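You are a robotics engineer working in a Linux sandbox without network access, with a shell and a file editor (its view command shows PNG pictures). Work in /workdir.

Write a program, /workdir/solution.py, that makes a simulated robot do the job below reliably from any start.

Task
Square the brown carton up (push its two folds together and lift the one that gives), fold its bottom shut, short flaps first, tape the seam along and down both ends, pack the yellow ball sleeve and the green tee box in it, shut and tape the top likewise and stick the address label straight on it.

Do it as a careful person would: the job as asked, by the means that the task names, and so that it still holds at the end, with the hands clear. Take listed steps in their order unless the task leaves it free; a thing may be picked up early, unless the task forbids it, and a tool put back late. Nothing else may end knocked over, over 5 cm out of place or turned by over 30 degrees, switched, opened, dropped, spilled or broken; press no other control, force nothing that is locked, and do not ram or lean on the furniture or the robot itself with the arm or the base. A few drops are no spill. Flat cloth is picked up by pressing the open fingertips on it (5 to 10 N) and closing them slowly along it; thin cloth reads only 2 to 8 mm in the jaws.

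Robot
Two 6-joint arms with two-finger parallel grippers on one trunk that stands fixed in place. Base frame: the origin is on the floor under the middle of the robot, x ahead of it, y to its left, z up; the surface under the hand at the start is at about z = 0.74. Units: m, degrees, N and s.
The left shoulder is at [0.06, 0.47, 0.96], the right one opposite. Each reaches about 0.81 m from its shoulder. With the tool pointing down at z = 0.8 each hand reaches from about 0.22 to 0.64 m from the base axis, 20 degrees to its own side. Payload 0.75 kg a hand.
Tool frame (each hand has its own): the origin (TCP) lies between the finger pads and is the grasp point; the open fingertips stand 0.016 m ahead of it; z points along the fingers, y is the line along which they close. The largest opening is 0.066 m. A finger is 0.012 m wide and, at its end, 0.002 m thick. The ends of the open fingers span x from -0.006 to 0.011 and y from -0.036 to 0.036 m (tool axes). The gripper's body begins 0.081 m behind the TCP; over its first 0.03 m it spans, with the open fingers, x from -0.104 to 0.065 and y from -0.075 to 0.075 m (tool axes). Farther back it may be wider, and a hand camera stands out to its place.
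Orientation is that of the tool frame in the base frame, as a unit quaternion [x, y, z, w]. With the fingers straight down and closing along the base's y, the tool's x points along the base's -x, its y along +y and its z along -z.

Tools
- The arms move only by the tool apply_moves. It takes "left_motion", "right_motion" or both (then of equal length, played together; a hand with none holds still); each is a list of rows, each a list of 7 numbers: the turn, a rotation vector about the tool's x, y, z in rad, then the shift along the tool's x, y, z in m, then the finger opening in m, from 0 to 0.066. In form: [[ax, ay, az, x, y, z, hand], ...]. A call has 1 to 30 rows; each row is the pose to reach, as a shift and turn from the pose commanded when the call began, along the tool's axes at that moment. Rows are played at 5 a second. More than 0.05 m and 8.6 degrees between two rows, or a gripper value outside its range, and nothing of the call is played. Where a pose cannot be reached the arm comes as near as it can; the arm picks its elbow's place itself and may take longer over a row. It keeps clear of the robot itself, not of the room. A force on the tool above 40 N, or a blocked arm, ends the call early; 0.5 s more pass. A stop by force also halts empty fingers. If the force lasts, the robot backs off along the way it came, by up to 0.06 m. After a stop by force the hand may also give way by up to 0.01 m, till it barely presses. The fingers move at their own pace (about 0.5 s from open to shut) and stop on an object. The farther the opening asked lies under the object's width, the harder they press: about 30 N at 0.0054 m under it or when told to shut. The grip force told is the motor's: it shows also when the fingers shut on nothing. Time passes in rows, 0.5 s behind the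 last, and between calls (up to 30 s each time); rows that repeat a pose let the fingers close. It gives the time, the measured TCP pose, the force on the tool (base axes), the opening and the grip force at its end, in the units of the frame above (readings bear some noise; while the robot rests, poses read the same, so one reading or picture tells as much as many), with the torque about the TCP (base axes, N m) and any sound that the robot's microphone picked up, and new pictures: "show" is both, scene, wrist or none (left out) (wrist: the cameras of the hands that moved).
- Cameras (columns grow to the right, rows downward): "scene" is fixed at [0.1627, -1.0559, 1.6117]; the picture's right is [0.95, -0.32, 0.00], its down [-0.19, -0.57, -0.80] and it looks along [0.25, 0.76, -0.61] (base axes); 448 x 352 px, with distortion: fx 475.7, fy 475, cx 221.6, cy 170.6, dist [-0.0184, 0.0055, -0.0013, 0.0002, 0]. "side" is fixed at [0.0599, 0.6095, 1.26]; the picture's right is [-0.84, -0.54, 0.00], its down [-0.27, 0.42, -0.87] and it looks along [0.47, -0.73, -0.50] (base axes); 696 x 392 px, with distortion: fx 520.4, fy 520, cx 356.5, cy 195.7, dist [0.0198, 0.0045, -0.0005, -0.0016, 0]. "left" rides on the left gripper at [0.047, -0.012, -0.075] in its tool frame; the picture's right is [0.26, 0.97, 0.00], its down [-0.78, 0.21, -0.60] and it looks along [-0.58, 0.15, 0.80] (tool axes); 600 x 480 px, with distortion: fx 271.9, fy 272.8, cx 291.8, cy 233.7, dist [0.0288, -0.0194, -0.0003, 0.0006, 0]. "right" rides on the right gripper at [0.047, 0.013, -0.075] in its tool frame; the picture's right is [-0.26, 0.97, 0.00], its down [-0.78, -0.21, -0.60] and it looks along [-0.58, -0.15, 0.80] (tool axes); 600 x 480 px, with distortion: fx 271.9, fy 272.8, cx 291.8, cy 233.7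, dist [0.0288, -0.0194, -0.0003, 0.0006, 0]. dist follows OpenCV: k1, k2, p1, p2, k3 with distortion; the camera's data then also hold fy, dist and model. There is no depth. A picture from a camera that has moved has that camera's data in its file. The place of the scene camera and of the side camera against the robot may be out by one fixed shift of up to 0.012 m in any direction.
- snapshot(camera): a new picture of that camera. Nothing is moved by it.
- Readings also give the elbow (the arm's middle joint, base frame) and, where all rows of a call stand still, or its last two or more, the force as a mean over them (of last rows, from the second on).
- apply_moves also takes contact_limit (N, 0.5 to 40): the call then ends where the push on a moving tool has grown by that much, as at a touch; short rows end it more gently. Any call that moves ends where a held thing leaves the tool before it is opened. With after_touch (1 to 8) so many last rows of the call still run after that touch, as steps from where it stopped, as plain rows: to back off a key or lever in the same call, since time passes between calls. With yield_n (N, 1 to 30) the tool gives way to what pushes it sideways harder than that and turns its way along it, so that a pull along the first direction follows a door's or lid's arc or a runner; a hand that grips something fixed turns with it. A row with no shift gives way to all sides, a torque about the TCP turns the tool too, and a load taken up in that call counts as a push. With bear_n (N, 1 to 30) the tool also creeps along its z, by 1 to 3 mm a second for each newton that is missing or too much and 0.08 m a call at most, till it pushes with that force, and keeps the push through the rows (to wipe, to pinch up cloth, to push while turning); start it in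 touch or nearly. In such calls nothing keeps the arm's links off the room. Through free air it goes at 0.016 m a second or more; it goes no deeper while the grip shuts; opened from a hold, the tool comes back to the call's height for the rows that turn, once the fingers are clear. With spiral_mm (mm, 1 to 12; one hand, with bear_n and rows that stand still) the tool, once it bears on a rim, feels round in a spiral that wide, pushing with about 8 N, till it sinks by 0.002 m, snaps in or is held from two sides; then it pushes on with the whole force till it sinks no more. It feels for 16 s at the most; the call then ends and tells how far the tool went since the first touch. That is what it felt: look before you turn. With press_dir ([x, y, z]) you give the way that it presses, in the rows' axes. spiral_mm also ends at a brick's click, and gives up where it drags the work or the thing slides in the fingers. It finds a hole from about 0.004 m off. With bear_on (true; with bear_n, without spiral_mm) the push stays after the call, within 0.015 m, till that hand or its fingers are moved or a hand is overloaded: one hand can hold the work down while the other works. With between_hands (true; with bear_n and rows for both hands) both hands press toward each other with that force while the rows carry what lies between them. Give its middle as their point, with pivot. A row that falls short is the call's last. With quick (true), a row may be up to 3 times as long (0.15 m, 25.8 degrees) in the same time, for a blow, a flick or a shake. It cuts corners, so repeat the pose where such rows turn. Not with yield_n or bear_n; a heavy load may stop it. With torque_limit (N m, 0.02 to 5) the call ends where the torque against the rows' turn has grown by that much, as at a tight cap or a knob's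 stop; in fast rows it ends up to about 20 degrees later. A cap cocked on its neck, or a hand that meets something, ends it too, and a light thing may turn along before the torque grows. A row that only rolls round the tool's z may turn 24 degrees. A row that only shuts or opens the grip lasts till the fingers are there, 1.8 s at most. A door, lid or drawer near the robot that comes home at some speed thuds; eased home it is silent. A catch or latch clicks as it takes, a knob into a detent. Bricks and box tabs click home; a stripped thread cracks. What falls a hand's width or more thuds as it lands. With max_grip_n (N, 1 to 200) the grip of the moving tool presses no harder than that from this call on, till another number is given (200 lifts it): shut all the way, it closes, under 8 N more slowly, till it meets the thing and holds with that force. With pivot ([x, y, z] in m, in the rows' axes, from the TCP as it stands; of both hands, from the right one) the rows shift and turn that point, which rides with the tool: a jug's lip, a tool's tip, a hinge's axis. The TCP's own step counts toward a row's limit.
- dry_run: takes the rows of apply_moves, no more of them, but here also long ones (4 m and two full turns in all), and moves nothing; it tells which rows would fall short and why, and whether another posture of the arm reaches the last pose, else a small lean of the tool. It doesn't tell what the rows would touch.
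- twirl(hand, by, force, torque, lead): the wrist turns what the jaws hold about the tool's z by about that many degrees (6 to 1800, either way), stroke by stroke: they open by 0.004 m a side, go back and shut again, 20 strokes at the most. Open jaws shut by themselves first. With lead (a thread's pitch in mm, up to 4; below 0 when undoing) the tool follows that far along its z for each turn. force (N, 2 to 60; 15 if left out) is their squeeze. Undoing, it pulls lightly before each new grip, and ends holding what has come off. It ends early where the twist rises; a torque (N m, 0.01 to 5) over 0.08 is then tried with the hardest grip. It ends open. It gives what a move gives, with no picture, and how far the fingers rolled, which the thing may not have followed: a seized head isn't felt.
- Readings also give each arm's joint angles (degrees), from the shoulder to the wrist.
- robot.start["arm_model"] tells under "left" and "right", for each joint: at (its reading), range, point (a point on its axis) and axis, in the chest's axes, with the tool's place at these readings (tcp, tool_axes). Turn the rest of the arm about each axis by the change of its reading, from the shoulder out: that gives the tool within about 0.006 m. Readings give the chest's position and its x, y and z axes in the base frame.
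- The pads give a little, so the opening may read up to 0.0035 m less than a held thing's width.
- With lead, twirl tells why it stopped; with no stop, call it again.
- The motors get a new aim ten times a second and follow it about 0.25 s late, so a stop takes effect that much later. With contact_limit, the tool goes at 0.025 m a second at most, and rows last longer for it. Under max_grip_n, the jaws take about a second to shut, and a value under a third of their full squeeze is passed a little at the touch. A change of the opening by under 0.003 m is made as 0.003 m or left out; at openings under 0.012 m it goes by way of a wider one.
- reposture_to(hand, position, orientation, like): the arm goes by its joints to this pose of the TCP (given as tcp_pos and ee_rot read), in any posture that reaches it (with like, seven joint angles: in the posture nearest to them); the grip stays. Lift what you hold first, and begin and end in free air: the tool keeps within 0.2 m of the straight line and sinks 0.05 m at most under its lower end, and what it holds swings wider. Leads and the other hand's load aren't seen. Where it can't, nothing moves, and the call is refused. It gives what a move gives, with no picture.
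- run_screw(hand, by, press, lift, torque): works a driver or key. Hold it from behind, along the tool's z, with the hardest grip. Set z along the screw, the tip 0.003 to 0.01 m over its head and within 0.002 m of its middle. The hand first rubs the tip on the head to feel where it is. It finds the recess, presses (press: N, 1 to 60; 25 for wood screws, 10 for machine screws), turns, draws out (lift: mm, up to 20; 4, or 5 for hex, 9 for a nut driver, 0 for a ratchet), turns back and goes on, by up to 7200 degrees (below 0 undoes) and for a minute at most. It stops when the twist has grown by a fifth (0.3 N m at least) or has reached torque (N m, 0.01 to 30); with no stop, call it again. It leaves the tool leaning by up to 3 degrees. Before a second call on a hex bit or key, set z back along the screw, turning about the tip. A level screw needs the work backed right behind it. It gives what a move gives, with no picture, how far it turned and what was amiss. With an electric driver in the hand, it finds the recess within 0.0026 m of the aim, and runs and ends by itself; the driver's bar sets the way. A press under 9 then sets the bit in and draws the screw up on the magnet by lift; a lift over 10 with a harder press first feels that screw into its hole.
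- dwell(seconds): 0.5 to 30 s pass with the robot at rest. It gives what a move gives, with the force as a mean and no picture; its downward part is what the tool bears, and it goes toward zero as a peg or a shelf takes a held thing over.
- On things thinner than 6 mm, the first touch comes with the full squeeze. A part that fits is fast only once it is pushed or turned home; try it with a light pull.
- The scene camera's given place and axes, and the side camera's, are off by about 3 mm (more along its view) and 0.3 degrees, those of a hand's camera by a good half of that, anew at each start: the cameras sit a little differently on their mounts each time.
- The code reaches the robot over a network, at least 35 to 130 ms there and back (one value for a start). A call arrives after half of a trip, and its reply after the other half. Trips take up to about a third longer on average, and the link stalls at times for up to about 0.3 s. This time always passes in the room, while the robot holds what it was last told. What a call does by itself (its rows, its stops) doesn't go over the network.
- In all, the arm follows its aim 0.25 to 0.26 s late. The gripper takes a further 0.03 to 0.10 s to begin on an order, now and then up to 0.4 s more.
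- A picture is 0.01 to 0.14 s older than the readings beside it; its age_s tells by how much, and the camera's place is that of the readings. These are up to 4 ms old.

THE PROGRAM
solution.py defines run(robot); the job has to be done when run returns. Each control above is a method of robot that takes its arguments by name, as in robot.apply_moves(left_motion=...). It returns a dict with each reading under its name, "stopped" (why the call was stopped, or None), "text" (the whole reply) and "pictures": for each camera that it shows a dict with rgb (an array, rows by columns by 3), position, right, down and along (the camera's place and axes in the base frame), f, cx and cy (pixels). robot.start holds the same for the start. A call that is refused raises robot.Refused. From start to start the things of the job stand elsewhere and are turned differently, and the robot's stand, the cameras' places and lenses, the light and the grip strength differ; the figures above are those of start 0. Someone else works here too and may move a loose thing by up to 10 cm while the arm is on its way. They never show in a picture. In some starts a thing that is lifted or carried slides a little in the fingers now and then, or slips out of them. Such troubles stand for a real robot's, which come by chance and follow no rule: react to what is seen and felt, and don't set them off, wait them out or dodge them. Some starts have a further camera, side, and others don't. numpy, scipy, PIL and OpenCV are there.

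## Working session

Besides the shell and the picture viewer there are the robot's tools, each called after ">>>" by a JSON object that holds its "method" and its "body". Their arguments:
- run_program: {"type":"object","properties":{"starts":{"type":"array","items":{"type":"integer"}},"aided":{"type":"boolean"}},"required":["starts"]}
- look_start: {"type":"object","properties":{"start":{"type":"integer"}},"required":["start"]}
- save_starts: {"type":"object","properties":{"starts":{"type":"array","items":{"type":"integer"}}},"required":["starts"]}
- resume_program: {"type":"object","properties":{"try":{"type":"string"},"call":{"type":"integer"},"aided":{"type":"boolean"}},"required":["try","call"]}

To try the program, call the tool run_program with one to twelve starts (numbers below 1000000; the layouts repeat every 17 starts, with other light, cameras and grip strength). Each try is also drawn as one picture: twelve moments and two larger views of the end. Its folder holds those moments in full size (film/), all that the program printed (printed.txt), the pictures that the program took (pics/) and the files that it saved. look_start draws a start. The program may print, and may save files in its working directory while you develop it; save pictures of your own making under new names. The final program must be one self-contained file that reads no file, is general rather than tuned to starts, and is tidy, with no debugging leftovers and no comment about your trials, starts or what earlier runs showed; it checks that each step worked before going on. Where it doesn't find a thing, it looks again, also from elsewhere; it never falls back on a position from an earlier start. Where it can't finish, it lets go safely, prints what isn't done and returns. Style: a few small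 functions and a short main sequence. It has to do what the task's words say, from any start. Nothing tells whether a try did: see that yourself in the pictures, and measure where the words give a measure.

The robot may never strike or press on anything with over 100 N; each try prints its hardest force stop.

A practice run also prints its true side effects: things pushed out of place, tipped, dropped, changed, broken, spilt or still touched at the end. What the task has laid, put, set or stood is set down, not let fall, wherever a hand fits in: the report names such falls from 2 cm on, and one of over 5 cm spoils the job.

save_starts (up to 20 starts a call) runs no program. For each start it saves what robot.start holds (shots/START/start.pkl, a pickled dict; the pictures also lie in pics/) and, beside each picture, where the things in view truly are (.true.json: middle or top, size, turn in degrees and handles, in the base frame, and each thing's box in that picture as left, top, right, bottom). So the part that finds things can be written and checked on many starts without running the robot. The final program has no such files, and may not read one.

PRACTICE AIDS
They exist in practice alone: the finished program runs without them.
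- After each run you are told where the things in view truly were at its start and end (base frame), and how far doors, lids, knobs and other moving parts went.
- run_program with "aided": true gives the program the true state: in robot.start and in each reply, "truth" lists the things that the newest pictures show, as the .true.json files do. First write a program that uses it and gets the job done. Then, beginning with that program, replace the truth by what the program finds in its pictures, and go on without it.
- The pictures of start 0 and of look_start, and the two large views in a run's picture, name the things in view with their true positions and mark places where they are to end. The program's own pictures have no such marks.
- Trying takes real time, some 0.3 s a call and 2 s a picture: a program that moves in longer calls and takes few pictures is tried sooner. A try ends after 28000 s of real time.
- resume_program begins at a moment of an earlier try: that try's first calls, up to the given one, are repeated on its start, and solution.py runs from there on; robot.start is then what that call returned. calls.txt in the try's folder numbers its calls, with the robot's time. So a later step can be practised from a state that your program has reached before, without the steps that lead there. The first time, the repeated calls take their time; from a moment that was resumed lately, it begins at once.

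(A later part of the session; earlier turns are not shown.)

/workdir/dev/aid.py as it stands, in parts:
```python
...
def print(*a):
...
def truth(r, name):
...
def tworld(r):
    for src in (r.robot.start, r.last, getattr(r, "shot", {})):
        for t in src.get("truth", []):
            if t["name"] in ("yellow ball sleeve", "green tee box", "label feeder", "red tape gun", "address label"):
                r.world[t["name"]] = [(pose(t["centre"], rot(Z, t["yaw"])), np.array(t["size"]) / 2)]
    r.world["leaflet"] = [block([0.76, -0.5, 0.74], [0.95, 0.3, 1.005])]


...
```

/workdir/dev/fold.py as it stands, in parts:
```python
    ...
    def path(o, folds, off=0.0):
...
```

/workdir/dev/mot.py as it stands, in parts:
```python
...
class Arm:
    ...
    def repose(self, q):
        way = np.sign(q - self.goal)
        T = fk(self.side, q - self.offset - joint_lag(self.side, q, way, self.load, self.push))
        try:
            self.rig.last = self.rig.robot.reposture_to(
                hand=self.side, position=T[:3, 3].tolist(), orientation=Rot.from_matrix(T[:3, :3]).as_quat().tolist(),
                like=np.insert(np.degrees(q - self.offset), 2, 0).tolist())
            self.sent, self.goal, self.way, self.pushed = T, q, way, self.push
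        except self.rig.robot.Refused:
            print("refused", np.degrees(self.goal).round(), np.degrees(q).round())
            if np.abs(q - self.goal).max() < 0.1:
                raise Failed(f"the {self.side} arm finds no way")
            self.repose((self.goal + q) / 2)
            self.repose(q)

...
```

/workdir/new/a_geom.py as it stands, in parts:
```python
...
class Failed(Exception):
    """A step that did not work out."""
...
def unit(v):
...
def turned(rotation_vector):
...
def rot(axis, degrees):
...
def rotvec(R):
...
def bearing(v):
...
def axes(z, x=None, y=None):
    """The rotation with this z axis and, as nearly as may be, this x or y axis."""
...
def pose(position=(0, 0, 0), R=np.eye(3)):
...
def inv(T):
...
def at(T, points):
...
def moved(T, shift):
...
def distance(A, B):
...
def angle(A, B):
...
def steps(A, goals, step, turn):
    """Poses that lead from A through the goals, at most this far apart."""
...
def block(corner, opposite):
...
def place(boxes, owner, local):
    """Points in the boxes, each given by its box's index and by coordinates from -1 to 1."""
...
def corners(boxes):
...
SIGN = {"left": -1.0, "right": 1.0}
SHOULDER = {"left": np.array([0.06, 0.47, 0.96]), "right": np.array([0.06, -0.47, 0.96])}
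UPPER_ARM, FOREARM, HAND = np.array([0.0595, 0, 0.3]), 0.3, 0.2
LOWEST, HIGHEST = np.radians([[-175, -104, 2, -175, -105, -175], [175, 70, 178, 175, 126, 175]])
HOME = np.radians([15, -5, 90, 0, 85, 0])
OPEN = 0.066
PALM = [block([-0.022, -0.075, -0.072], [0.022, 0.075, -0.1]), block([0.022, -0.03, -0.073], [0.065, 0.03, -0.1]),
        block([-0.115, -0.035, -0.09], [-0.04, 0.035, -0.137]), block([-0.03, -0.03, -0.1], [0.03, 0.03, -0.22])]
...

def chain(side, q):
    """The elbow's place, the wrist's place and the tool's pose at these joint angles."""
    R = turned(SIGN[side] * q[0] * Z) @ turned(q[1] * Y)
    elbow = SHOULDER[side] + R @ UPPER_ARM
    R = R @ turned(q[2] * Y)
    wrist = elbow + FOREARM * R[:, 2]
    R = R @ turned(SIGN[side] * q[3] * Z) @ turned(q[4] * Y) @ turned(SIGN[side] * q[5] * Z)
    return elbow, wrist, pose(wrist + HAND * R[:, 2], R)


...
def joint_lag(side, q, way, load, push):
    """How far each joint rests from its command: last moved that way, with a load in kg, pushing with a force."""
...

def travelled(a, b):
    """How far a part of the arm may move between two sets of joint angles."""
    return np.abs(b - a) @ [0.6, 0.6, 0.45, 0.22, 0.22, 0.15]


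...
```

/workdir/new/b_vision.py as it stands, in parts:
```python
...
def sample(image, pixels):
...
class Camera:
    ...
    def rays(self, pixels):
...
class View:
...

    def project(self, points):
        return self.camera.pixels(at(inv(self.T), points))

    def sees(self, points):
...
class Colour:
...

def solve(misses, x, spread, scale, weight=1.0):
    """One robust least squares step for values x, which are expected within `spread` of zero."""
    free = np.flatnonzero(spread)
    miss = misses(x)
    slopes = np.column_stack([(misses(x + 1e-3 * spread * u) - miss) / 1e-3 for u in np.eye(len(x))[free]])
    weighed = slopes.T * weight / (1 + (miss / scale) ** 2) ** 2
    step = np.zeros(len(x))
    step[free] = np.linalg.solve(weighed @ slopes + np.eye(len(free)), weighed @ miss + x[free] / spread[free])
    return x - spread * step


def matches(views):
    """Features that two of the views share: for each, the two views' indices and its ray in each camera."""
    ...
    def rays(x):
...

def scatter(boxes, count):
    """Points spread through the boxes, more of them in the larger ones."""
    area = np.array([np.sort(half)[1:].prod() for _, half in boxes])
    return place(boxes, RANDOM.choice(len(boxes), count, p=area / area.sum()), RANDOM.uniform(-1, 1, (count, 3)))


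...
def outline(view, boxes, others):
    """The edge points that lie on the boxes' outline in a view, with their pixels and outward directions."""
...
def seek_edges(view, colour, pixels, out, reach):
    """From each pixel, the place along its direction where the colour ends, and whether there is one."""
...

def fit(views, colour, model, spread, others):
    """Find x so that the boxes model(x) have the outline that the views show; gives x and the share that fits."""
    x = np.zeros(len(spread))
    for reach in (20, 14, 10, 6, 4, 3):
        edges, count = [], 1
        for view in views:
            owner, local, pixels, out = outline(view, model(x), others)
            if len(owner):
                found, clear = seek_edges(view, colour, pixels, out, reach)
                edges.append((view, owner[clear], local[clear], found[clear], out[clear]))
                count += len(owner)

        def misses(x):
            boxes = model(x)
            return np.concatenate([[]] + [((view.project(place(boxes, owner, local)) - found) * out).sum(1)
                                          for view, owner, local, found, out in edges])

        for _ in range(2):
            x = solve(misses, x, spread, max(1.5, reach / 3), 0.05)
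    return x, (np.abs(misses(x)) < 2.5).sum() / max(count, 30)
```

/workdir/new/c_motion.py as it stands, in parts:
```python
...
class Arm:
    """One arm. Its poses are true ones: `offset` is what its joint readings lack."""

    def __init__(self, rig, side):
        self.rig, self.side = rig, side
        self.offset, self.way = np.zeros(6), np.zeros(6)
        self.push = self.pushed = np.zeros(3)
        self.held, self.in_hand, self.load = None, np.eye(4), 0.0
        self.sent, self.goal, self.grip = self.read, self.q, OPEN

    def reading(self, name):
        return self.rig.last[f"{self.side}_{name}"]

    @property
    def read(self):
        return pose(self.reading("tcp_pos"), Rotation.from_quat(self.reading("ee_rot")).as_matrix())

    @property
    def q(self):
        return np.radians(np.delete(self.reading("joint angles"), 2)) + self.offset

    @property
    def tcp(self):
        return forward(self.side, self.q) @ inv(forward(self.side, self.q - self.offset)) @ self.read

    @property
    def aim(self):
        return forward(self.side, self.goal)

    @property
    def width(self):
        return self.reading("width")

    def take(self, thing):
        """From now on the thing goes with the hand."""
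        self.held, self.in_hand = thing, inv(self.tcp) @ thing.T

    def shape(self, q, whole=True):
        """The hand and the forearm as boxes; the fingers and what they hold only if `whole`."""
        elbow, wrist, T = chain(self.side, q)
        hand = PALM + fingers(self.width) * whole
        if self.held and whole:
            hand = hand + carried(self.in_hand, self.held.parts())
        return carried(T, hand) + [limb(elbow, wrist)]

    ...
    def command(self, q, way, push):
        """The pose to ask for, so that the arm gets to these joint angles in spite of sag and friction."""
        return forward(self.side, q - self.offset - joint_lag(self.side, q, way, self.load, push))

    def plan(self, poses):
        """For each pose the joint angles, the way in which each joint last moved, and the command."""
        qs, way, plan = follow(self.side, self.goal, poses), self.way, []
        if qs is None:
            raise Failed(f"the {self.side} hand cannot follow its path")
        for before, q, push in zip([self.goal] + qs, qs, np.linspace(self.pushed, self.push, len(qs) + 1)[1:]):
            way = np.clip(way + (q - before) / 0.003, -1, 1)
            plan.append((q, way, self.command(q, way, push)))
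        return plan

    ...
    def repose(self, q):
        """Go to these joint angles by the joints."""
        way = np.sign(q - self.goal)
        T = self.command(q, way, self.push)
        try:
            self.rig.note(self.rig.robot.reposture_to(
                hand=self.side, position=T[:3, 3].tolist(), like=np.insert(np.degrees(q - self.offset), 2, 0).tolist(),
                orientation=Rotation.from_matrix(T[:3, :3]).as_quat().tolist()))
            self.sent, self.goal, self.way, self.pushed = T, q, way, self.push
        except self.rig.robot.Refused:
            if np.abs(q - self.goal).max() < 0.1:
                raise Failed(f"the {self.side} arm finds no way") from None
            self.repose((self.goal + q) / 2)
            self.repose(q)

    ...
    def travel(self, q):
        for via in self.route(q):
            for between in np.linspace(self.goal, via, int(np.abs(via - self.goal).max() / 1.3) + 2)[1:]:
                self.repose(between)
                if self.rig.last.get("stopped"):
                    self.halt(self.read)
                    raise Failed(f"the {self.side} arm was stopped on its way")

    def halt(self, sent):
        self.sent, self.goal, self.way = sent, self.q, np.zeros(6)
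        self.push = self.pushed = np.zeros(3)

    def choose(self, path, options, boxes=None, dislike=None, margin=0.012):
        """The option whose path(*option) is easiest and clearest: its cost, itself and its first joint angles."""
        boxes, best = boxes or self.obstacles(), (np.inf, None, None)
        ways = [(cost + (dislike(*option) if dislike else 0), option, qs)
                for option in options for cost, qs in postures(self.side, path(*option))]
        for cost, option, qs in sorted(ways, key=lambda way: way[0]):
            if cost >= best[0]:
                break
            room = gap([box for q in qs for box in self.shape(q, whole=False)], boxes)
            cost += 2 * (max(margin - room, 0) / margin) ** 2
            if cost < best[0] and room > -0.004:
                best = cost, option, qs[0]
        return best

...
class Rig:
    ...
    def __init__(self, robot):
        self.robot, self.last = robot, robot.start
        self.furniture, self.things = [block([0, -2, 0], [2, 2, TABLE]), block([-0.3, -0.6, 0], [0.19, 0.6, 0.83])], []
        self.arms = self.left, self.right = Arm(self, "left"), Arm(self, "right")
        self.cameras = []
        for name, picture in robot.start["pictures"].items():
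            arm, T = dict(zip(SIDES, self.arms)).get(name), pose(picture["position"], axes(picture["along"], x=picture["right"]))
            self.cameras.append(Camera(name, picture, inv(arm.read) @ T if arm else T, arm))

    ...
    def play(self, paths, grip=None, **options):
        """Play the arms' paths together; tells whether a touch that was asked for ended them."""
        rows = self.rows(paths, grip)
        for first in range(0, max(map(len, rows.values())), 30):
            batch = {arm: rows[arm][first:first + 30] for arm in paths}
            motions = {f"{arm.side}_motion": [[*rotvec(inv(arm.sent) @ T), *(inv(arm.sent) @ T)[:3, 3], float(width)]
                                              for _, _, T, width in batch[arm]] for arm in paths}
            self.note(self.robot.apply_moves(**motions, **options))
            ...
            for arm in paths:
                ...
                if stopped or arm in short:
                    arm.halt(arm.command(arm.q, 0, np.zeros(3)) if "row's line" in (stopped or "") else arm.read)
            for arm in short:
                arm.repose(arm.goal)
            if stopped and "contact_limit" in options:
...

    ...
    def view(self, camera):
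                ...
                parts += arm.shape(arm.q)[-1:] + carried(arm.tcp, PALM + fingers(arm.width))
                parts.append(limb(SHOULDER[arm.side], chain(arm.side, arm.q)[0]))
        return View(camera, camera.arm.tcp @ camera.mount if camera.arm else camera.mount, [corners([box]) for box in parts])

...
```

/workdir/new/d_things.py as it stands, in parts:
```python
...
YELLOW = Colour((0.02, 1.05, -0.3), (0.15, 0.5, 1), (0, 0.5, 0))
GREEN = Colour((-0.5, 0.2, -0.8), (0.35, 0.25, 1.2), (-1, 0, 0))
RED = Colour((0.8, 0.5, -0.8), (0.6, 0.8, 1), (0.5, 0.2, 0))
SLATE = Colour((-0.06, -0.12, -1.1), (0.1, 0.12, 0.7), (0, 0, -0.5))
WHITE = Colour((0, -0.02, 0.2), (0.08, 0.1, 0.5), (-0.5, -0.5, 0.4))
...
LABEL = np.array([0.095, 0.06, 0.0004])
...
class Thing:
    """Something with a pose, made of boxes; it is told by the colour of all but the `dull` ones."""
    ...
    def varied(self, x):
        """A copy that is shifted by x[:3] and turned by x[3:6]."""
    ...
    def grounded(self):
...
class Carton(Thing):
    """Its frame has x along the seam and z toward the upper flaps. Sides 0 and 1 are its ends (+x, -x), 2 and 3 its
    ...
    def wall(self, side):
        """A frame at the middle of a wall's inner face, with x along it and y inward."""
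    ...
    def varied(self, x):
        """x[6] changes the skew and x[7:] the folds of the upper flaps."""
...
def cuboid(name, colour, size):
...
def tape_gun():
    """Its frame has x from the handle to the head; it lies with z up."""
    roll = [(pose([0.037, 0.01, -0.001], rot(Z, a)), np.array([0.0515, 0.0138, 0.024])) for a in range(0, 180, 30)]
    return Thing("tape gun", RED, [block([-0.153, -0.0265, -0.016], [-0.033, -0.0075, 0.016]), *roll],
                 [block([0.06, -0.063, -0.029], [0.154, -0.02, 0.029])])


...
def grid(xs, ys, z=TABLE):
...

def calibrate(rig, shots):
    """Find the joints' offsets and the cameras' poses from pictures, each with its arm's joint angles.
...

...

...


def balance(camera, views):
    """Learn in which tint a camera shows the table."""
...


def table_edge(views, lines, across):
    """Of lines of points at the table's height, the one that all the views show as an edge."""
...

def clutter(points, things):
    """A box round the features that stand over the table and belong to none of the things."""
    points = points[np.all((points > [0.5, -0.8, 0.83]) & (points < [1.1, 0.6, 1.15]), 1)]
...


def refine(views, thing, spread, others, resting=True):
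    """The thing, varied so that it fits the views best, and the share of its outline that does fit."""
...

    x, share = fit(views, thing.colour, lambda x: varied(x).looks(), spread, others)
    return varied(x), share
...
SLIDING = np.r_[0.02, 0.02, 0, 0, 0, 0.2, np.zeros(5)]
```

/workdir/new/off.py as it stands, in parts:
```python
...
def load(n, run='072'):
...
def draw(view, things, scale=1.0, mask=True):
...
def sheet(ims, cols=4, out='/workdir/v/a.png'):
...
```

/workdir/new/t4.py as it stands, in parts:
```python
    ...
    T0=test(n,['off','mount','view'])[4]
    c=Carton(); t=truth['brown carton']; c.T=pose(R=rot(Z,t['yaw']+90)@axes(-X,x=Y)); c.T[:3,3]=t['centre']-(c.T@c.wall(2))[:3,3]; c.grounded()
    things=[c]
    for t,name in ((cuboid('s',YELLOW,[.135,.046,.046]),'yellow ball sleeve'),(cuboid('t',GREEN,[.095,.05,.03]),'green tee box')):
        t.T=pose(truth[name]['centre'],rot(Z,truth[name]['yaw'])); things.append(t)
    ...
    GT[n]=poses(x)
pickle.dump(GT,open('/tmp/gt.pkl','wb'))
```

```bash
cd /workdir/new; python3 - <<'EOF'
s=open('a_geom.py').read()
a=s.index('def chain(side, q):'); b=s.index('def travelled(')
s=s[:a]+'''class Chain:
    """An arm's geometry. `error` holds its joints' offsets, its base's shift and turn, and its links' excess lengths."""

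    def __init__(self, side, error=np.zeros(14)):
        self.signs, self.offset = np.array([SIGN[side], 1, 1, SIGN[side], 1, SIGN[side]]), error[:6]
        self.base = pose(SHOULDER[side] + error[6:9], turned(error[9:12]))
        self.upper_arm, self.forearm = np.array([0.0595, 0, 0.3 + error[12]]), 0.3 + error[13]

    def places(self, q):
        """The elbow's place, the wrist's place and the tool's pose at these joint readings."""
        a = self.signs * (q + self.offset)
        R = self.base[:3, :3] @ turned(a[0] * Z) @ turned(a[1] * Y)
        elbow = self.base[:3, 3] + R @ self.upper_arm
        R = R @ turned(a[2] * Y)
        wrist = elbow + self.forearm * R[:, 2]
        R = R @ turned(a[3] * Z) @ turned(a[4] * Y) @ turned(a[5] * Z)
        return elbow, wrist, pose(wrist + HAND * R[:, 2], R)

    def forward(self, q):
        return self.places(q)[2]

    def solutions(self, T):
        """All joint readings, with the elbow up, that give this tool pose."""
        T = inv(self.base) @ T
        reach, upper, fore = T[:3, 3] - HAND * T[:3, 2], np.linalg.norm(self.upper_arm), self.forearm
        cosine = (reach @ reach - upper ** 2 - fore ** 2) / (2 * upper * fore)
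        if abs(cosine) > 1:
            return []
        bend, yaw, crook = np.arccos(cosine), np.arctan2(reach[1], reach[0]), np.arcsin(self.upper_arm[0] / upper)
        lift = np.arctan2(np.hypot(*reach[:2]), reach[2]) - np.arctan2(fore * np.sin(bend), upper + fore * cosine)
        M = (turned(yaw * Z) @ turned((lift + bend) * Y)).T @ T[:3, :3]
        both = [[yaw, lift - crook, bend + crook, np.arctan2(k * M[1, 2], k * M[0, 2]),
                 k * np.arccos(np.clip(M[2, 2], -1, 1)), np.arctan2(k * M[2, 1], -k * M[2, 0])] for k in (1, -1)]
        return [q for q in self.signs * both - self.offset if np.all(LOWEST <= q) and np.all(q <= HIGHEST)]

    def follow(self, q, poses):
        """The joint readings that lead on from q through the poses, or None."""
        qs = [q]
        for T in poses:
            near = [q for q in self.solutions(T) if np.abs(q - qs[-1]).max() < 0.9]
            if not near:
                return None
            qs.append(near[0])
        return qs[1:]

    def postures(self, path):
        """The ways in which the arm can follow a path: how awkward each is, and its joint readings."""
        if not all(map(self.solutions, path)):
            return
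        poses = steps(path[0], path, 0.025, 10)
        for qs in filter(None, [self.follow(first, poses) for first in self.solutions(path[0])]):
            room = np.minimum(qs - LOWEST, HIGHEST - qs).min(0) - [0, 0, 0.2, 0, 0, 0]
            tight = np.maximum(0.35 - np.r_[room, np.abs(qs)[:, 4].min()], 0)
            if room.min() > 0.1:
                yield 20 * tight @ tight + 0.03 * np.abs(qs)[:, [3, 5]].max(0).sum(), qs

    def lag(self, q, way, load, push):
        """How far each joint rests from its command: last moved that way, with a load in kg, pushing with a force."""
        def work(q):
            elbow, wrist, T = self.places(q)
            weight = 9.8 * (1.1 * elbow[2] + 0.9 * wrist[2] + 0.9 * (T[2, 3] - 0.09 * T[2, 2]))
            return np.array([weight, T[:3, 3] @ (push + 9.8 * load * Z)])

        own, outer = (work(q) - [work(q + 1e-4 * u) for u in np.eye(6)]).T / 1e-4
        friction = [0.1, 0.12, 0.2, 0.22, 0.22, 0.2] + np.abs(own) * [0, 0.06, 0.055, 0, 0, 0]
        sag = own * [0, 0.106, 0.105, 0.5, 0.33, 0] + outer * [0.72, 0.17, 0.17, 0.55, 0.4, 0.5]
        return np.radians(sag - way * friction)


'''+s[b:]
s=s.replace('UPPER_ARM, FOREARM, HAND = np.array([0.0595, 0, 0.3]), 0.3, 0.2\n','')
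s=s.replace('OPEN = 0.066\n','HAND, OPEN = 0.2, 0.066\n')
open('a_geom.py','w').write(s)

s=open('c_motion.py').read()
s=s.replace('''    """One arm. Its poses are true ones: `offset` is what its joint readings lack."""''','''    """One arm. Its poses are true ones, by its calibrated `chain`; the robot reckons by the `nominal` one."""''')
s=s.replace('''        self.offset, self.way = np.zeros(6), np.zeros(6)
        self.push = self.pushed = np.zeros(3)
        self.held, self.in_hand, self.load = None, np.eye(4), 0.0
        self.sent, self.goal, self.grip = self.read, self.q, OPEN
''','''        self.chain = self.nominal = Chain(side)
        self.held, self.in_hand, self.load, self.grip = None, np.eye(4), 0.0, OPEN
        self.halt()

    def halt(self):
        """Take the place where the arm is as the one that it was sent to."""
        self.goal, self.sent, self.way = self.q, self.nominal.forward(self.q), np.zeros(6)
        self.push = self.pushed = np.zeros(3)
''')
a=s.index('    def reading(self, name):'); b=s.index('    def take(self, thing):')
s=s[:a]+'''    @property
    def q(self):
        return np.radians(np.delete(self.rig.last[f"{self.side}_joint angles"], 2))

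    @property
    def width(self):
        return self.rig.last[f"{self.side}_width"]

    @property
    def tcp(self):
        return self.chain.forward(self.q)

    @property
    def aim(self):
        return self.chain.forward(self.goal)

'''+s[b:]
s=s.replace('chain(self.side, q)','self.chain.places(q)')
s=s.replace('forward(self.side, q - self.offset - joint_lag(self.side, q, way, self.load, push))','self.nominal.forward(q - self.chain.lag(q, way, self.load, push))')
s=s.replace('follow(self.side, self.goal, poses)','self.chain.follow(self.goal, poses)').replace('np.degrees(q - self.offset)','np.degrees(q)')
s=s.replace('postures(self.side, path(*option))','self.chain.postures(path(*option))').replace('self.halt(self.read)','self.halt()')
a=s.index('    def halt(self, sent):'); b=s.index('    def choose(')
s=s[:a]+s[b:]
s=s.replace('inv(arm.read) @ T','inv(arm.tcp) @ T')
s=s.replace('''                    arm.halt(arm.command(arm.q, 0, np.zeros(3)) if "row's line" in (stopped or "") else arm.read)
''','''                    arm.halt()
                if stopped and "row's line" in stopped:
                    arm.sent = arm.command(arm.q, arm.way, arm.push)
''')
s=s.replace('chain(arm.side, arm.q)[0]','arm.chain.places(arm.q)[0]')
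open('c_motion.py','w').write(s)

s=open('b_vision.py').read()
s=s.replace('''    def project(self, points):
        return self.camera.pixels''','''    def posed(self, T):
        other = copy.copy(self)
        other.T = T
        return other

    def project(self, points):
        return self.camera.pixels''')
a=s.index('def solve('); b=s.index('def scatter(')
s=s[:a]+'''def solve(misses, x, spread, scale):
    """One least squares step that plays down misses beyond `scale`; x is expected within `spread` of zero."""
    free = np.flatnonzero(spread)
    miss = misses(x)
    slopes = np.column_stack([(misses(x + 1e-3 * spread * u) - miss) / 1e-3 for u in np.eye(len(x))[free]])
    weighed = slopes.T * 0.05 / (1 + (miss / scale) ** 2) ** 2
    step = np.zeros(len(x))
    step[free] = np.linalg.solve(weighed @ slopes + np.eye(len(free)), weighed @ miss + x[free] / spread[free])
    return x - spread * step


class Matches:
    """The features that two of the views share: for each, the two views' indices and its ray in either camera."""

    def __init__(self, views):
        sift, features, found = cv2.SIFT_create(contrastThreshold=0.02), [], []
        for index, view in enumerate(views):
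            points, looks = sift.detectAndCompute(cv2.cvtColor(view.rgb, cv2.COLOR_RGB2GRAY), view.free)
            if len(points) > 1:
                features.append((index, view.camera.rays([p.pt for p in points]), np.float32(unit(np.sqrt(looks)))))
        for (i, rays_i, looks_i), (j, rays_j, looks_j) in combinations(features, 2):
            unlike = 1 - looks_i @ looks_j.T
            best, (first, second) = unlike.argmin(1), np.partition(unlike, 1, axis=1)[:, :2].T
            sure = np.flatnonzero((unlike.argmin(0)[best] == np.arange(len(best))) & (first < 0.64 * second))
            found.append((np.tile([i, j], (len(sure), 1)), np.stack([rays_i[sure], rays_j[best[sure]]], 1)))
        self.pairs, self.rays = map(np.concatenate, zip(*found))

    def lines(self, views):
        """The first camera's place, the way to the second one, and the two rays in the room."""
        T = np.array([view.T for view in views])[self.pairs]
        return T[:, 0, :3, 3], T[:, 1, :3, 3] - T[:, 0, :3, 3], *np.einsum("nkij,nkj->kni", T[..., :3, :3], self.rays)

    def misses(self, views):
        """By about how many pixels the two rays miss each other."""
        _, base, a, b = self.lines(views)
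        across_a, across_b = np.cross(base, a), np.cross(base, b)
        return 270 * (across_a * b).sum(1) / np.sqrt((across_a ** 2 + across_b ** 2).sum(1) + 1e-12)

    def places(self, views):
        origin, base, a, b = self.lines(views)
        normal = np.cross(a, b)
        depth = (np.cross(base, b) * normal).sum(1) / ((normal ** 2).sum(1) + 1e-12)
        good = (np.abs(self.misses(views)) < 1) & (depth > 0) & (np.linalg.norm(normal, axis=1) > 0.1)
        return (origin + depth[:, None] * a)[good]


'''+s[b:]
a=s.index('def fit(')
s=s[:a]+'''def fit(scene, x, spread, others, reaches=(20, 14, 10, 6, 4, 3), more=lambda views: []):
    """Find x so that scene(x), views and things, has the outlines that are seen; gives x and the share that fits."""
    for reach in reaches:
        (views, things), edges, count = scene(x), [], 0
        for (i, view), (k, thing) in product(enumerate(views), enumerate(things)):
            hiding = others + [box for other in things if other is not thing for box in other.boxes()]
            owner, local, pixels, out = outline(view, thing.looks(), hiding)
            if len(owner):
                found, clear = seek_edges(view, thing.colour, pixels, out, reach)
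                edges.append((i, k, owner[clear], local[clear], found[clear], out[clear]))
                count += len(owner)

        def misses(x):
            views, things = scene(x)
            boxes = [thing.looks() for thing in things]
            return np.concatenate([more(views)] + [((views[i].project(place(boxes[k], owner, local)) - found) * out).sum(1)
                                                   for i, k, owner, local, found, out in edges])

        for _ in range(2):
            x = solve(misses, x, spread, max(1.5, reach / 3))
    return x, (np.abs(misses(x)) < 2.5).sum() / max(count, 30)
'''
open('b_vision.py','w').write(s)

s=open('d_things.py').read()
a=s.index('def calibrate('); b=s.index('def balance(')
s=s[:a]+'''class Calibration:
    """Finds the arms' and the cameras' errors from views, each with the joint readings at which it was taken."""

    def __init__(self, rig, shots):
        self.rig, self.shots, self.matches = rig, shots, Matches([view for view, _ in shots])
        arm = [0.045] * 6 + [0.003] * 3 + [0.006, 0.006, 0] + [0.002] * 2
        mounts = [np.array([3, 3, 5, 5, 5, 5]) * (0.0006 if camera.arm else 0.001) for camera in rig.cameras]
        self.spread = np.concatenate([arm, arm, [0.007] * 3, *mounts])
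        self.x = np.zeros(len(self.spread))

    def chains(self, x):
        return {arm: Chain(arm.side, error) for arm, error in zip(self.rig.arms, (x[:14], x[14:28]))}

    def mounts(self, x):
        return {camera: moved(camera.mount @ pose(error[:3], turned(error[3:])), x[28:31] * (not camera.arm))
                for camera, error in zip(self.rig.cameras, x[31:len(self.x)].reshape(-1, 6))}

    def views(self, x):
        chains, mounts = self.chains(x), self.mounts(x)
        return [view.posed((chains[view.camera.arm].forward(q) if view.camera.arm else np.eye(4)) @ mounts[view.camera])
                for view, q in self.shots]

    def roughly(self):
        """Make the views agree on their features."""
        for scale in (40, 28, 20, 14, 10, 7, 5, 3, 2, 1.5, 1, 1):
            self.x = solve(lambda x: self.matches.misses(self.views(x)), self.x, self.spread, scale)
        if len(self.matches.places(self.views(self.x))) < 300:
            raise Failed("the pictures have too little in common to calibrate the arms")
        return self.views(self.x)

    def finely(self, things):
        """Make them agree also on the outlines of things that lie on the table, and hand the result to the rig."""
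        def scene(x):
            slid = zip(things, x[len(self.x):].reshape(len(things), -1))
            return self.views(x), [thing.varied(shift) for thing, shift in slid]

        spread = np.r_[self.spread, np.tile(SLIDING, len(things))]
        x, _ = fit(scene, np.r_[self.x, np.zeros(len(spread) - len(self.x))], spread, [], (6, 4, 3), self.matches.misses)
        views, chains, mounts = self.views(x), self.chains(x), self.mounts(x)
        for arm in chains:
            arm.chain = chains[arm]
        for camera in mounts:
            camera.mount = mounts[camera]
        return views


'''+s[b:]
s=s.replace('''    x, share = fit(views, thing.colour, lambda x: varied(x).looks(), spread, others)''','''    x, share = fit(lambda x: (views, [varied(x)]), np.zeros(len(spread)), spread, others)''')
s=s.replace('def clutter(points, things):','def clutter(points):').replace(' and belong to none of the things','')
open('d_things.py','w').write(s)
EOF
cat > t1.py <<'EOF'
exec(open('off.py').read())
GT=pickle.load(open('/tmp/gt.pkl','rb'))
def report(tag,n,views,things,truth,rig):
    P=np.array([(t.T@t.wall(2))[:3,3] if k==0 else t.T[:3,3] for k,t in enumerate(things)])
    Q=np.array([truth[{'carton':'brown carton','tape gun':'red tape gun'}.get(t.name,t.name)]['centre'] for t in things])
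    a,b=(P[:3]-P[:3].mean(0))@[1,1j,0],(Q[:3]-Q[:3].mean(0))@[1,1j,0]; R=rot(Z,np.degrees(np.angle((b*a.conj()).sum())))
    W=pose((Q[:3].mean(0)-R@P[:3].mean(0))*[1,1,0],R)
    hv=[v for v in views if v.camera.arm]
    E=np.array([np.r_[(W@v.T@inv(v.camera.mount)-G@inv(v.camera.mount))[:3,3]*1000,angle(W@v.T,G)] for v,G in zip(hv,GT[n])])
    print(n,tag,'gauge',(at(W,[.4,-.05,0])-[.4,-.05,0])[:2]*1000,'%.2f'%bearing(R[:,0]),'tcp rms',np.sqrt((E**2).mean(0)),'mean',E.mean(0)[:3],'things',((at(W,P)-Q)[:,:2]*1000).round().tolist())
for n in map(int, sys.argv[1:]):
    t0=time.time(); rig, shots, truth = load(n)
    cal=Calibration(rig,shots); views=cal.roughly()
    for c in rig.cameras: balance(c, views)
    c=Carton(); c.T=pose(R=axes(-X,x=Y))
    things=[c,cuboid('yellow ball sleeve',YELLOW,[.135,.046,.046]),cuboid('green tee box',GREEN,[.095,.05,.03]),cuboid('label feeder',SLATE,[.094,.12,.075]),tape_gun()]
    for k,t in enumerate(things):
        t.T[:2,3]=0.55,-0.1; t.grounded()
        things[k],share=found(views,t,(0.35,0.8,np.pi/2 if k<4 else np.pi),SLIDING,[])
    report('rough',n,views,things,truth,rig); t1=time.time()
    views=cal.finely(things[:3]); t2=time.time()
    res=[refine(views,t,SLIDING,[]) for t in things]; things=[r[0] for r in res]
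    report('fine ',n,views,things,truth,rig); print('   shares',np.round([r[1] for r in res],2),'t %.0f %.0f %.0f'%(t1-t0,t2-t1,time.time()-t2))
    near=table_edge(views,np.array([grid([x],np.arange(-0.5,0.25,0.01)) for x in np.arange(0.18,0.42,0.002)]),X)
    left=table_edge(views,np.array([grid(np.arange(near+0.02,near+0.4,0.01),[y]) for y in np.arange(0.2,0.9,0.002)]),Y)
    print('   edges %.3f %.3f'%(near,left),'clutter',[(corners([b]).min(0),corners([b]).max(0)) for b in clutter(cal.matches.places(views))])
    pickle.dump((views,things,truth),open(f'/tmp/v{n}.pkl','wb')) if 0 else None
    sheet([draw(v,things,0.66) for v in views[::2]+views[-3::2]],5)
EOF
python3 t1.py 5 16 9 4 13
```

```text
5 rough gauge [4.54 1.3 ] 0.45 tcp rms [2.05 2.72 4.34 0.5 ] mean [-0.37  1.99 -4.01] things [[0.0, -0.0], [0.0, 0.0], [-1.0, -0.0], [7.0, 1.0], [3.0, 2.0]]
5 fine  gauge [3.54 0.69] 0.29 tcp rms [1.77 1.87 2.18 0.48] mean [-0.89  1.52 -1.4 ] things [[1.0, -1.0], [-0.0, 1.0], [-1.0, -0.0], [4.0, -4.0], [3.0, -2.0]]
   shares [0.93 0.97 0.93 0.36 0.86] t 11 4 3
   edges 0.350 0.396 clutter [(array([ 0.6 , -0.36,  0.  ]), array([0.84, 0.04, 1.04]))]
16 rough gauge [-1.74  0.17] -0.04 tcp rms [4.44 3.12 5.4  0.62] mean [ 3.92 -0.58 -4.67] things [[-0.0, 0.0], [-0.0, -1.0], [1.0, 0.0], [4.0, 1.0], [-1.0, -1.0]]
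16 fine  gauge [-3.95  0.41] -0.01 tcp rms [2.8  1.87 3.56 0.44] mean [ 2.19 -0.52 -2.66] things [[-0.0, -0.0], [-0.0, 1.0], [1.0, -0.0], [-1.0, -1.0], [-0.0, -4.0]]
   shares [0.97 0.99 0.98 0.78 0.84] t 10 4 3
   edges 0.254 0.298 clutter [(array([ 0.66, -0.66,  0.  ]), array([ 0.86, -0.2 ,  1.04]))]
9 rough gauge [-1.86 -1.63] -0.08 tcp rms [1.8  1.63 2.76 0.41] mean [ 1.31  1.04 -1.26] things [[0.0, -1.0], [0.0, 1.0], [-0.0, 0.0], [12.0, -21.0], [-2.0, -2.0]]
9 fine  gauge [-3.21 -0.93] -0.01 tcp rms [1.15 1.41 2.47 0.32] mean [ 0.3   0.93 -1.13] things [[0.0, -1.0], [-0.0, 1.0], [0.0, 0.0], [11.0, -16.0], [-2.0, -2.0]]
   shares [0.97 1.   0.86 0.28 0.75] t 10 4 3
   edges 0.252 0.452 clutter [(array([ 0.68, -0.44,  0.  ]), array([ 0.9 , -0.04,  1.04]))]
4 rough gauge [-6.23 -0.75] 0.16 tcp rms [1.49 3.25 3.93 0.54] mean [ 0.96  2.2  -1.7 ] things [[0.0, -1.0], [0.0, 0.0], [-0.0, 0.0], [-1.0, -1.0], [1.0, -1.0]]
4 fine  gauge [-6.39 -0.81] 0.12 tcp rms [1.64 2.8  3.51 0.46] mean [ 1.23  1.91 -1.63] things [[0.0, -1.0], [-0.0, 0.0], [-0.0, 0.0], [-1.0, -1.0], [1.0, -1.0]]
   shares [0.97 0.99 0.94 0.82 0.86] t 10 4 3
   edges 0.256 0.450 clutter [(array([ 0.66, -0.4 ,  0.  ]), array([0.88, 0.02, 1.04]))]
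13 rough gauge [-4.86  1.22] 0.28 tcp rms [2.43 4.75 4.27 0.79] mean [-2.1   2.42 -2.93] things [[0.0, -1.0], [0.0, -0.0], [-0.0, 1.0], [11.0, -10.0], [1.0, -3.0]]
13 fine  gauge [-5.    0.33] 0.26 tcp rms [1.6  3.26 4.08 0.58] mean [-1.23  1.75 -3.04] things [[0.0, -2.0], [0.0, 1.0], [-0.0, 1.0], [11.0, -10.0], [1.0, -3.0]]
   shares [0.99 0.99 0.97 0.52 0.8 ] t 10 4 3
   edges 0.306 0.348 clutter [(array([ 0.76, -0.48,  0.  ]), array([ 0.98, -0.08,  1.04]))]
```

```bash
cd /workdir/new; python3 - <<'EOF'
exec(open('off.py').read())
rig, shots, truth = load(13); GT=pickle.load(open('/tmp/gt.pkl','rb'))[13]
hv=[v.posed(T) for (v,q),T in zip([s for s in shots if s[1] is not None],GT)]
f=cuboid('f',SLATE,[.118,.12,.075]); f.T=pose(truth['label feeder']['centre'],rot(Z,truth['label feeder']['yaw']+90))
g=tape_gun(); g.T=pose(truth['red tape gun']['centre'],rot(Z,truth['red tape gun']['yaw']))
l=cuboid('l',WHITE,LABEL); l.T=pose(truth['address label']['centre'],rot(Z,truth['address label']['yaw']+90))
ims=[]
for t,cnt,ov in ((f,8,[f,l]),(g,4,[g])):
  P=scatter(t.boxes(),100)
  for v in sorted([v for v in hv if v.sees(P).mean()>.7],key=lambda v:distance(v.T,t.T))[:cnt]:
    c=v.project(t.T[:3,3][None])[0]; r=int((30 if t is f else 50)/distance(v.T,t.T)); S=400/(2*r)
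    M=np.array([[S,0,200-S*c[0]],[0,S,200-S*c[1]]]); im=cv2.warpAffine((255*(v.rgb/255.)**.7).astype(np.uint8),M,(400,400),flags=cv2.INTER_CUBIC)
    for o in ov:
      for p in outline(v,o.looks(),[])[2]: cv2.circle(im,tuple(np.round(S*(p-c)+200).astype(int)),1,(255,0,255),-1)
    ims.append(im)
sheet(ims,4)
EOF
```

```text
(no output)
```

View /workdir/v/a.png

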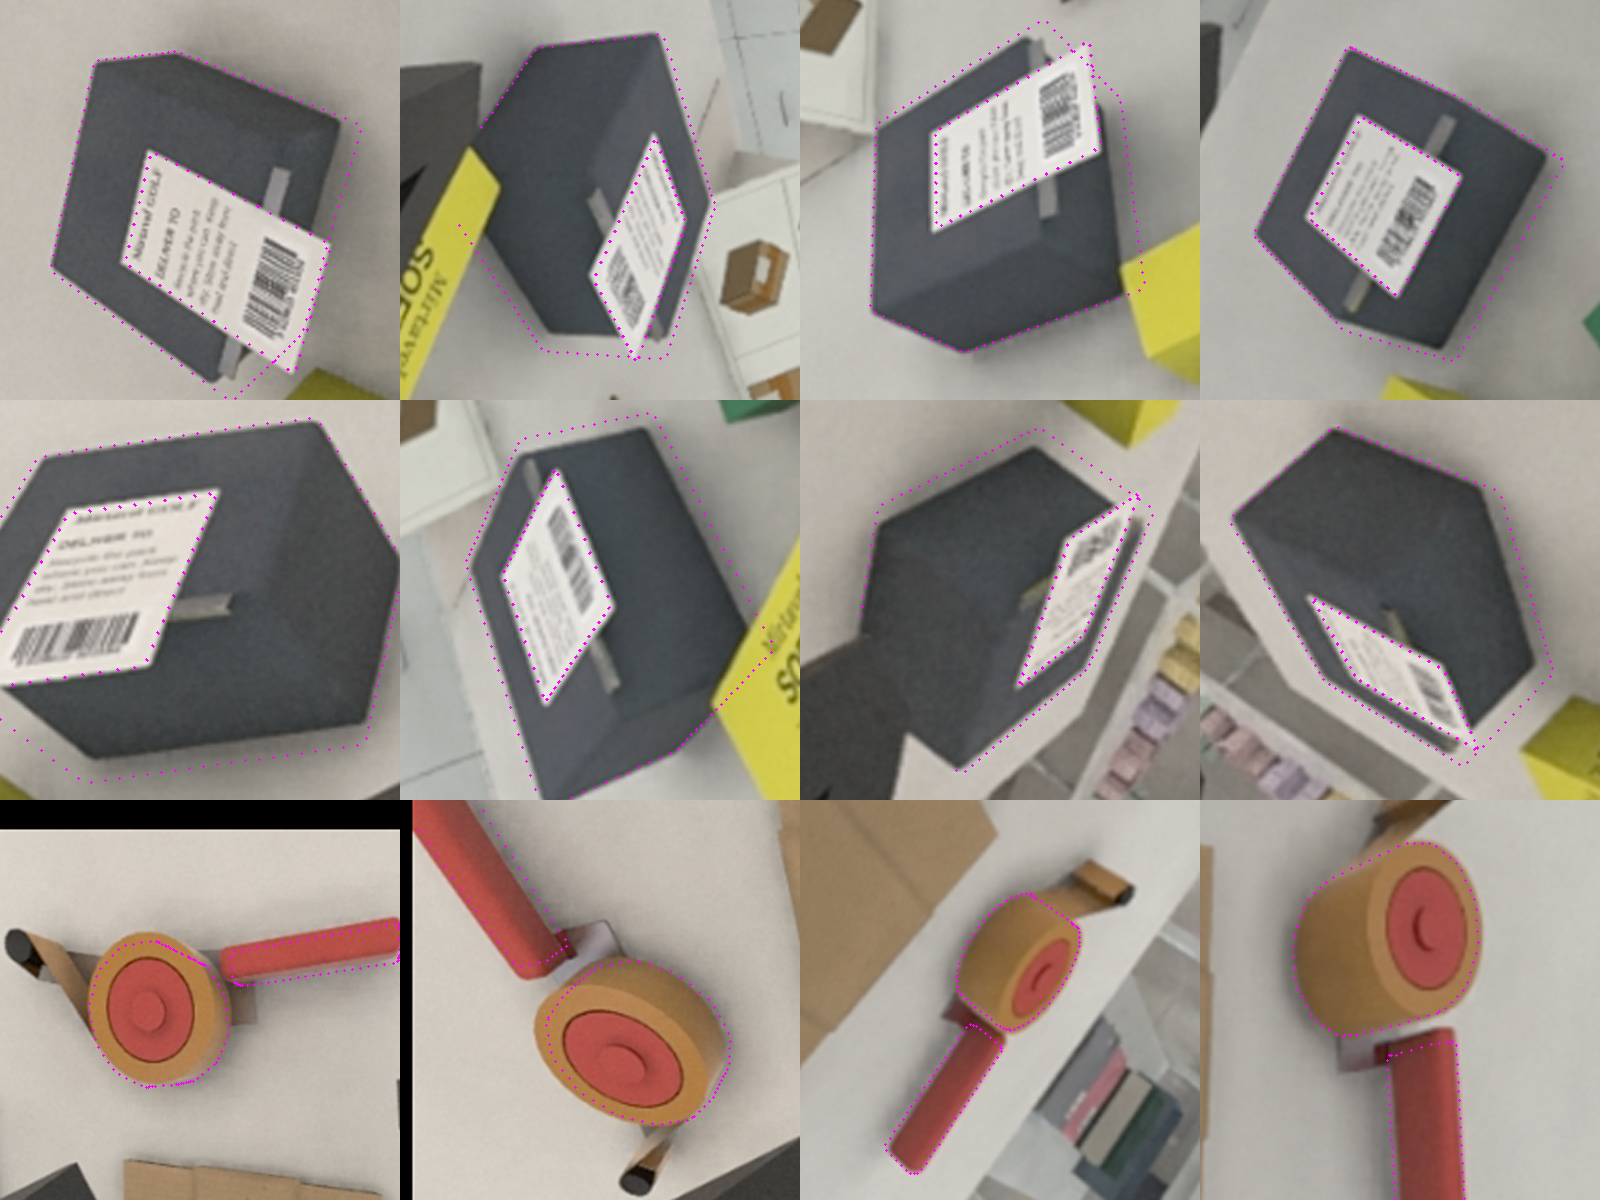

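```bash
cd /workdir/new; cat > t7.py <<'EOF'
exec(open('off.py').read())
GT=pickle.load(open('/tmp/gt.pkl','rb'))
for n in (13,5,16,9,4):
    rig, shots, truth = load(n)
    hv=[v.posed(T) for (v,q),T in zip([s for s in shots if s[1] is not None],GT[n])]
    for c in rig.cameras:
        if c.arm: balance(c,hv)
    L=pose(truth['address label']['centre'],rot(Z,truth['address label']['yaw']+90))
    def feeder(x):
        f=Thing('f',SLATE,[block(np.array([-.015,-.06,-.075])+[x[0],x[1],0],np.array([.094,.06,0])+x[2:5])]); f.T=L@pose(R=turned(x[5]*Z)); return hv,[f]
    x,sh=fit(feeder,np.zeros(6),np.r_[[.01]*5,.01],[],(8,5,3)); print(n,'feeder',x*1000,'%.2f'%sh)
    l=cuboid('l',WHITE,LABEL); l.T=L
    f,sh=refine(hv,l,np.r_[.01,.01,.003,0,0,.1,np.zeros(5)],[],False); print('   label',(inv(L)@f.T)[:3,3]*1000,np.degrees(rotvec(inv(L)@f.T)),'%.2f'%sh)
    G=pose(truth['red tape gun']['centre'],rot(Z,truth['red tape gun']['yaw']))
    def gun(x):
        roll=[(pose(np.array([0.037,0.01,0])+x[:3],rot(Z,a)),np.array([0.0515+x[3],0.0138,0.024+x[4]])) for a in range(0,180,30)]
        g=Thing('g',RED,[block(np.array([-0.153,-0.0265,-0.016])+x[5:8],np.array([-0.033,-0.0075,0.016])+x[8:11]),*roll]); g.T=G@pose(R=turned(x[11]*Z)); return hv,[g]
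    x,sh=fit(gun,np.zeros(12),np.r_[[.005]*11,.005],[],(8,5,3)); print('   gun',x*1000,'%.2f'%sh)
    c=Carton(); t=truth['brown carton']; c.T=pose(R=rot(Z,t['yaw']+90)@axes(-X,x=Y)); c.T[:3,3]=t['centre']-(c.T@c.wall(2))[:3,3]; c.grounded()
    g=tape_gun(); g.T=G; f=feeder(np.zeros(6))[1][0]
    s=cuboid('s',YELLOW,[.135,.046,.046]); s.T=pose(truth['yellow ball sleeve']['centre'],rot(Z,truth['yellow ball sleeve']['yaw']))
    e=cuboid('s',GREEN,[.095,.05,.03]); e.T=pose(truth['green tee box']['centre'],rot(Z,truth['green tee box']['yaw']))
    for t in (c,g,f,s,e):
        P=scatter(t.looks(),300); A=np.vstack([sample(v.tint,v.project(P))[v.sees(P)] for v in hv]); print('    ',t.name,np.percentile(A,[15,50,85],axis=0).T.round(2).tolist())
EOF
python3 t7.py
```

```text
13 feeder [ 2.04  1.51  1.02  0.18 -2.76 -1.31] 0.94
   label [0.12 0.27 0.11] [ 0.   0.  -0.3] 0.95
   gun [-0.37 -4.45 -1.45  0.69 -0.93  0.88 -3.8   1.91  6.79 -5.39 -2.56  0.99] 0.83
     carton [[0.21, 0.21, 0.22], [0.29, 0.3, 0.31], [-0.61, -0.53, -0.47]]
     tape gun [[0.36, 0.41, 1.0], [0.06, 0.52, 0.65], [-0.98, -0.81, -0.65]]
     f [[-0.1, -0.05, 0.0], [-0.12, -0.07, -0.02], [-1.22, -0.91, 0.22]]
     s [[0.02, 0.03, 0.03], [1.1, 1.22, 1.27], [-0.84, -0.42, -0.29]]
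     s [[-0.72, -0.58, -0.29], [0.17, 0.32, 0.37], [-1.07, -0.9, -0.45]]
5 feeder [ 1.34  0.8  -0.36 -1.9  -2.08 -4.6 ] 0.90
   label [ 0.94 -0.49  0.78] [ 0.    0.   -0.55] 0.94
   gun [-1.21 -2.19  0.14 -0.75  0.27  1.41 -0.29  3.87  5.21  0.31 -1.06  0.58] 0.89
     carton [[0.2, 0.21, 0.22], [0.29, 0.31, 0.32], [-0.57, -0.5, -0.42]]
     tape gun [[0.37, 0.4, 1.06], [0.09, 0.55, 0.65], [-1.0, -0.86, -0.68]]
     f [[-0.08, -0.05, -0.01], [-0.12, -0.08, -0.03], [-1.3, -0.99, 0.17]]
     s [[0.03, 0.03, 0.04], [1.11, 1.24, 1.33], [-0.68, -0.48, -0.35]]
     s [[-0.77, -0.58, -0.27], [0.17, 0.35, 0.4], [-1.08, -0.92, -0.45]]
16 feeder [ 3.45 -0.99  1.9  -2.45 -0.23 -5.07] 0.95
   label [-0.64 -1.06  2.34] [ 0.    0.   -0.84] 0.87
   gun [-0.96 -2.48  0.91 -0.22 -0.26  1.03 -1.08  1.9   5.27 -3.81 -2.48  0.12] 0.87
     carton [[0.19, 0.21, 0.22], [0.28, 0.3, 0.31], [-0.78, -0.64, -0.51]]
     tape gun [[0.37, 0.4, 0.97], [0.06, 0.51, 0.72], [-1.03, -0.83, -0.61]]
     f [[-0.12, -0.06, -0.0], [-0.14, -0.08, -0.01], [-1.08, -0.79, 0.19]]
     s [[0.02, 0.03, 0.05], [1.06, 1.17, 1.22], [-0.63, -0.4, -0.29]]
     s [[-0.72, -0.58, -0.32], [0.17, 0.31, 0.36], [-1.04, -0.88, -0.5]]
9 feeder [ 1.11  1.09 -0.1  -0.82 -1.7  -6.23] 0.90
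   label [ 0.34 -0.4   0.92] [ 0.    0.   -0.49] 0.96
   gun [-1.29 -1.67 -0.47  1.32 -1.22  1.73 -0.9   1.92  5.54 -0.65 -3.74  0.1 ] 0.81
     carton [[0.19, 0.2, 0.21], [0.27, 0.29, 0.3], [-0.59, -0.43, -0.32]]
     tape gun [[0.38, 0.42, 0.96], [0.04, 0.49, 0.74], [-0.87, -0.69, -0.53]]
     f [[-0.11, -0.08, -0.0], [-0.14, -0.12, -0.03], [-0.84, -0.71, 0.4]]
     s [[0.02, 0.03, 0.04], [1.07, 1.18, 1.24], [-0.6, -0.25, -0.14]]
     s [[-0.71, -0.52, -0.18], [0.17, 0.33, 0.41], [-0.99, -0.74, -0.2]]
4 feeder [ 3.29  0.8   0.95 -1.72 -1.03  1.52] 0.95
   label [ 0.51 -1.37  0.6 ] [0. 0. 0.] 0.93
   gun [-0.1  -2.02 -2.41 -0.21 -0.48  1.77 -0.86  0.81  6.35 -0.46 -4.19 -0.33] 0.88
     carton [[0.21, 0.21, 0.22], [0.29, 0.3, 0.31], [-0.67, -0.58, -0.49]]
     tape gun [[0.38, 0.42, 0.99], [0.06, 0.47, 0.65], [-0.9, -0.78, -0.61]]
     f [[-0.1, -0.06, -0.0], [-0.14, -0.09, -0.02], [-1.03, -0.85, 0.18]]
     s [[0.03, 0.03, 0.04], [1.06, 1.19, 1.24], [-0.72, -0.42, -0.35]]
     s [[-0.68, -0.55, -0.28], [0.17, 0.32, 0.36], [-1.16, -0.9, -0.49]]
```

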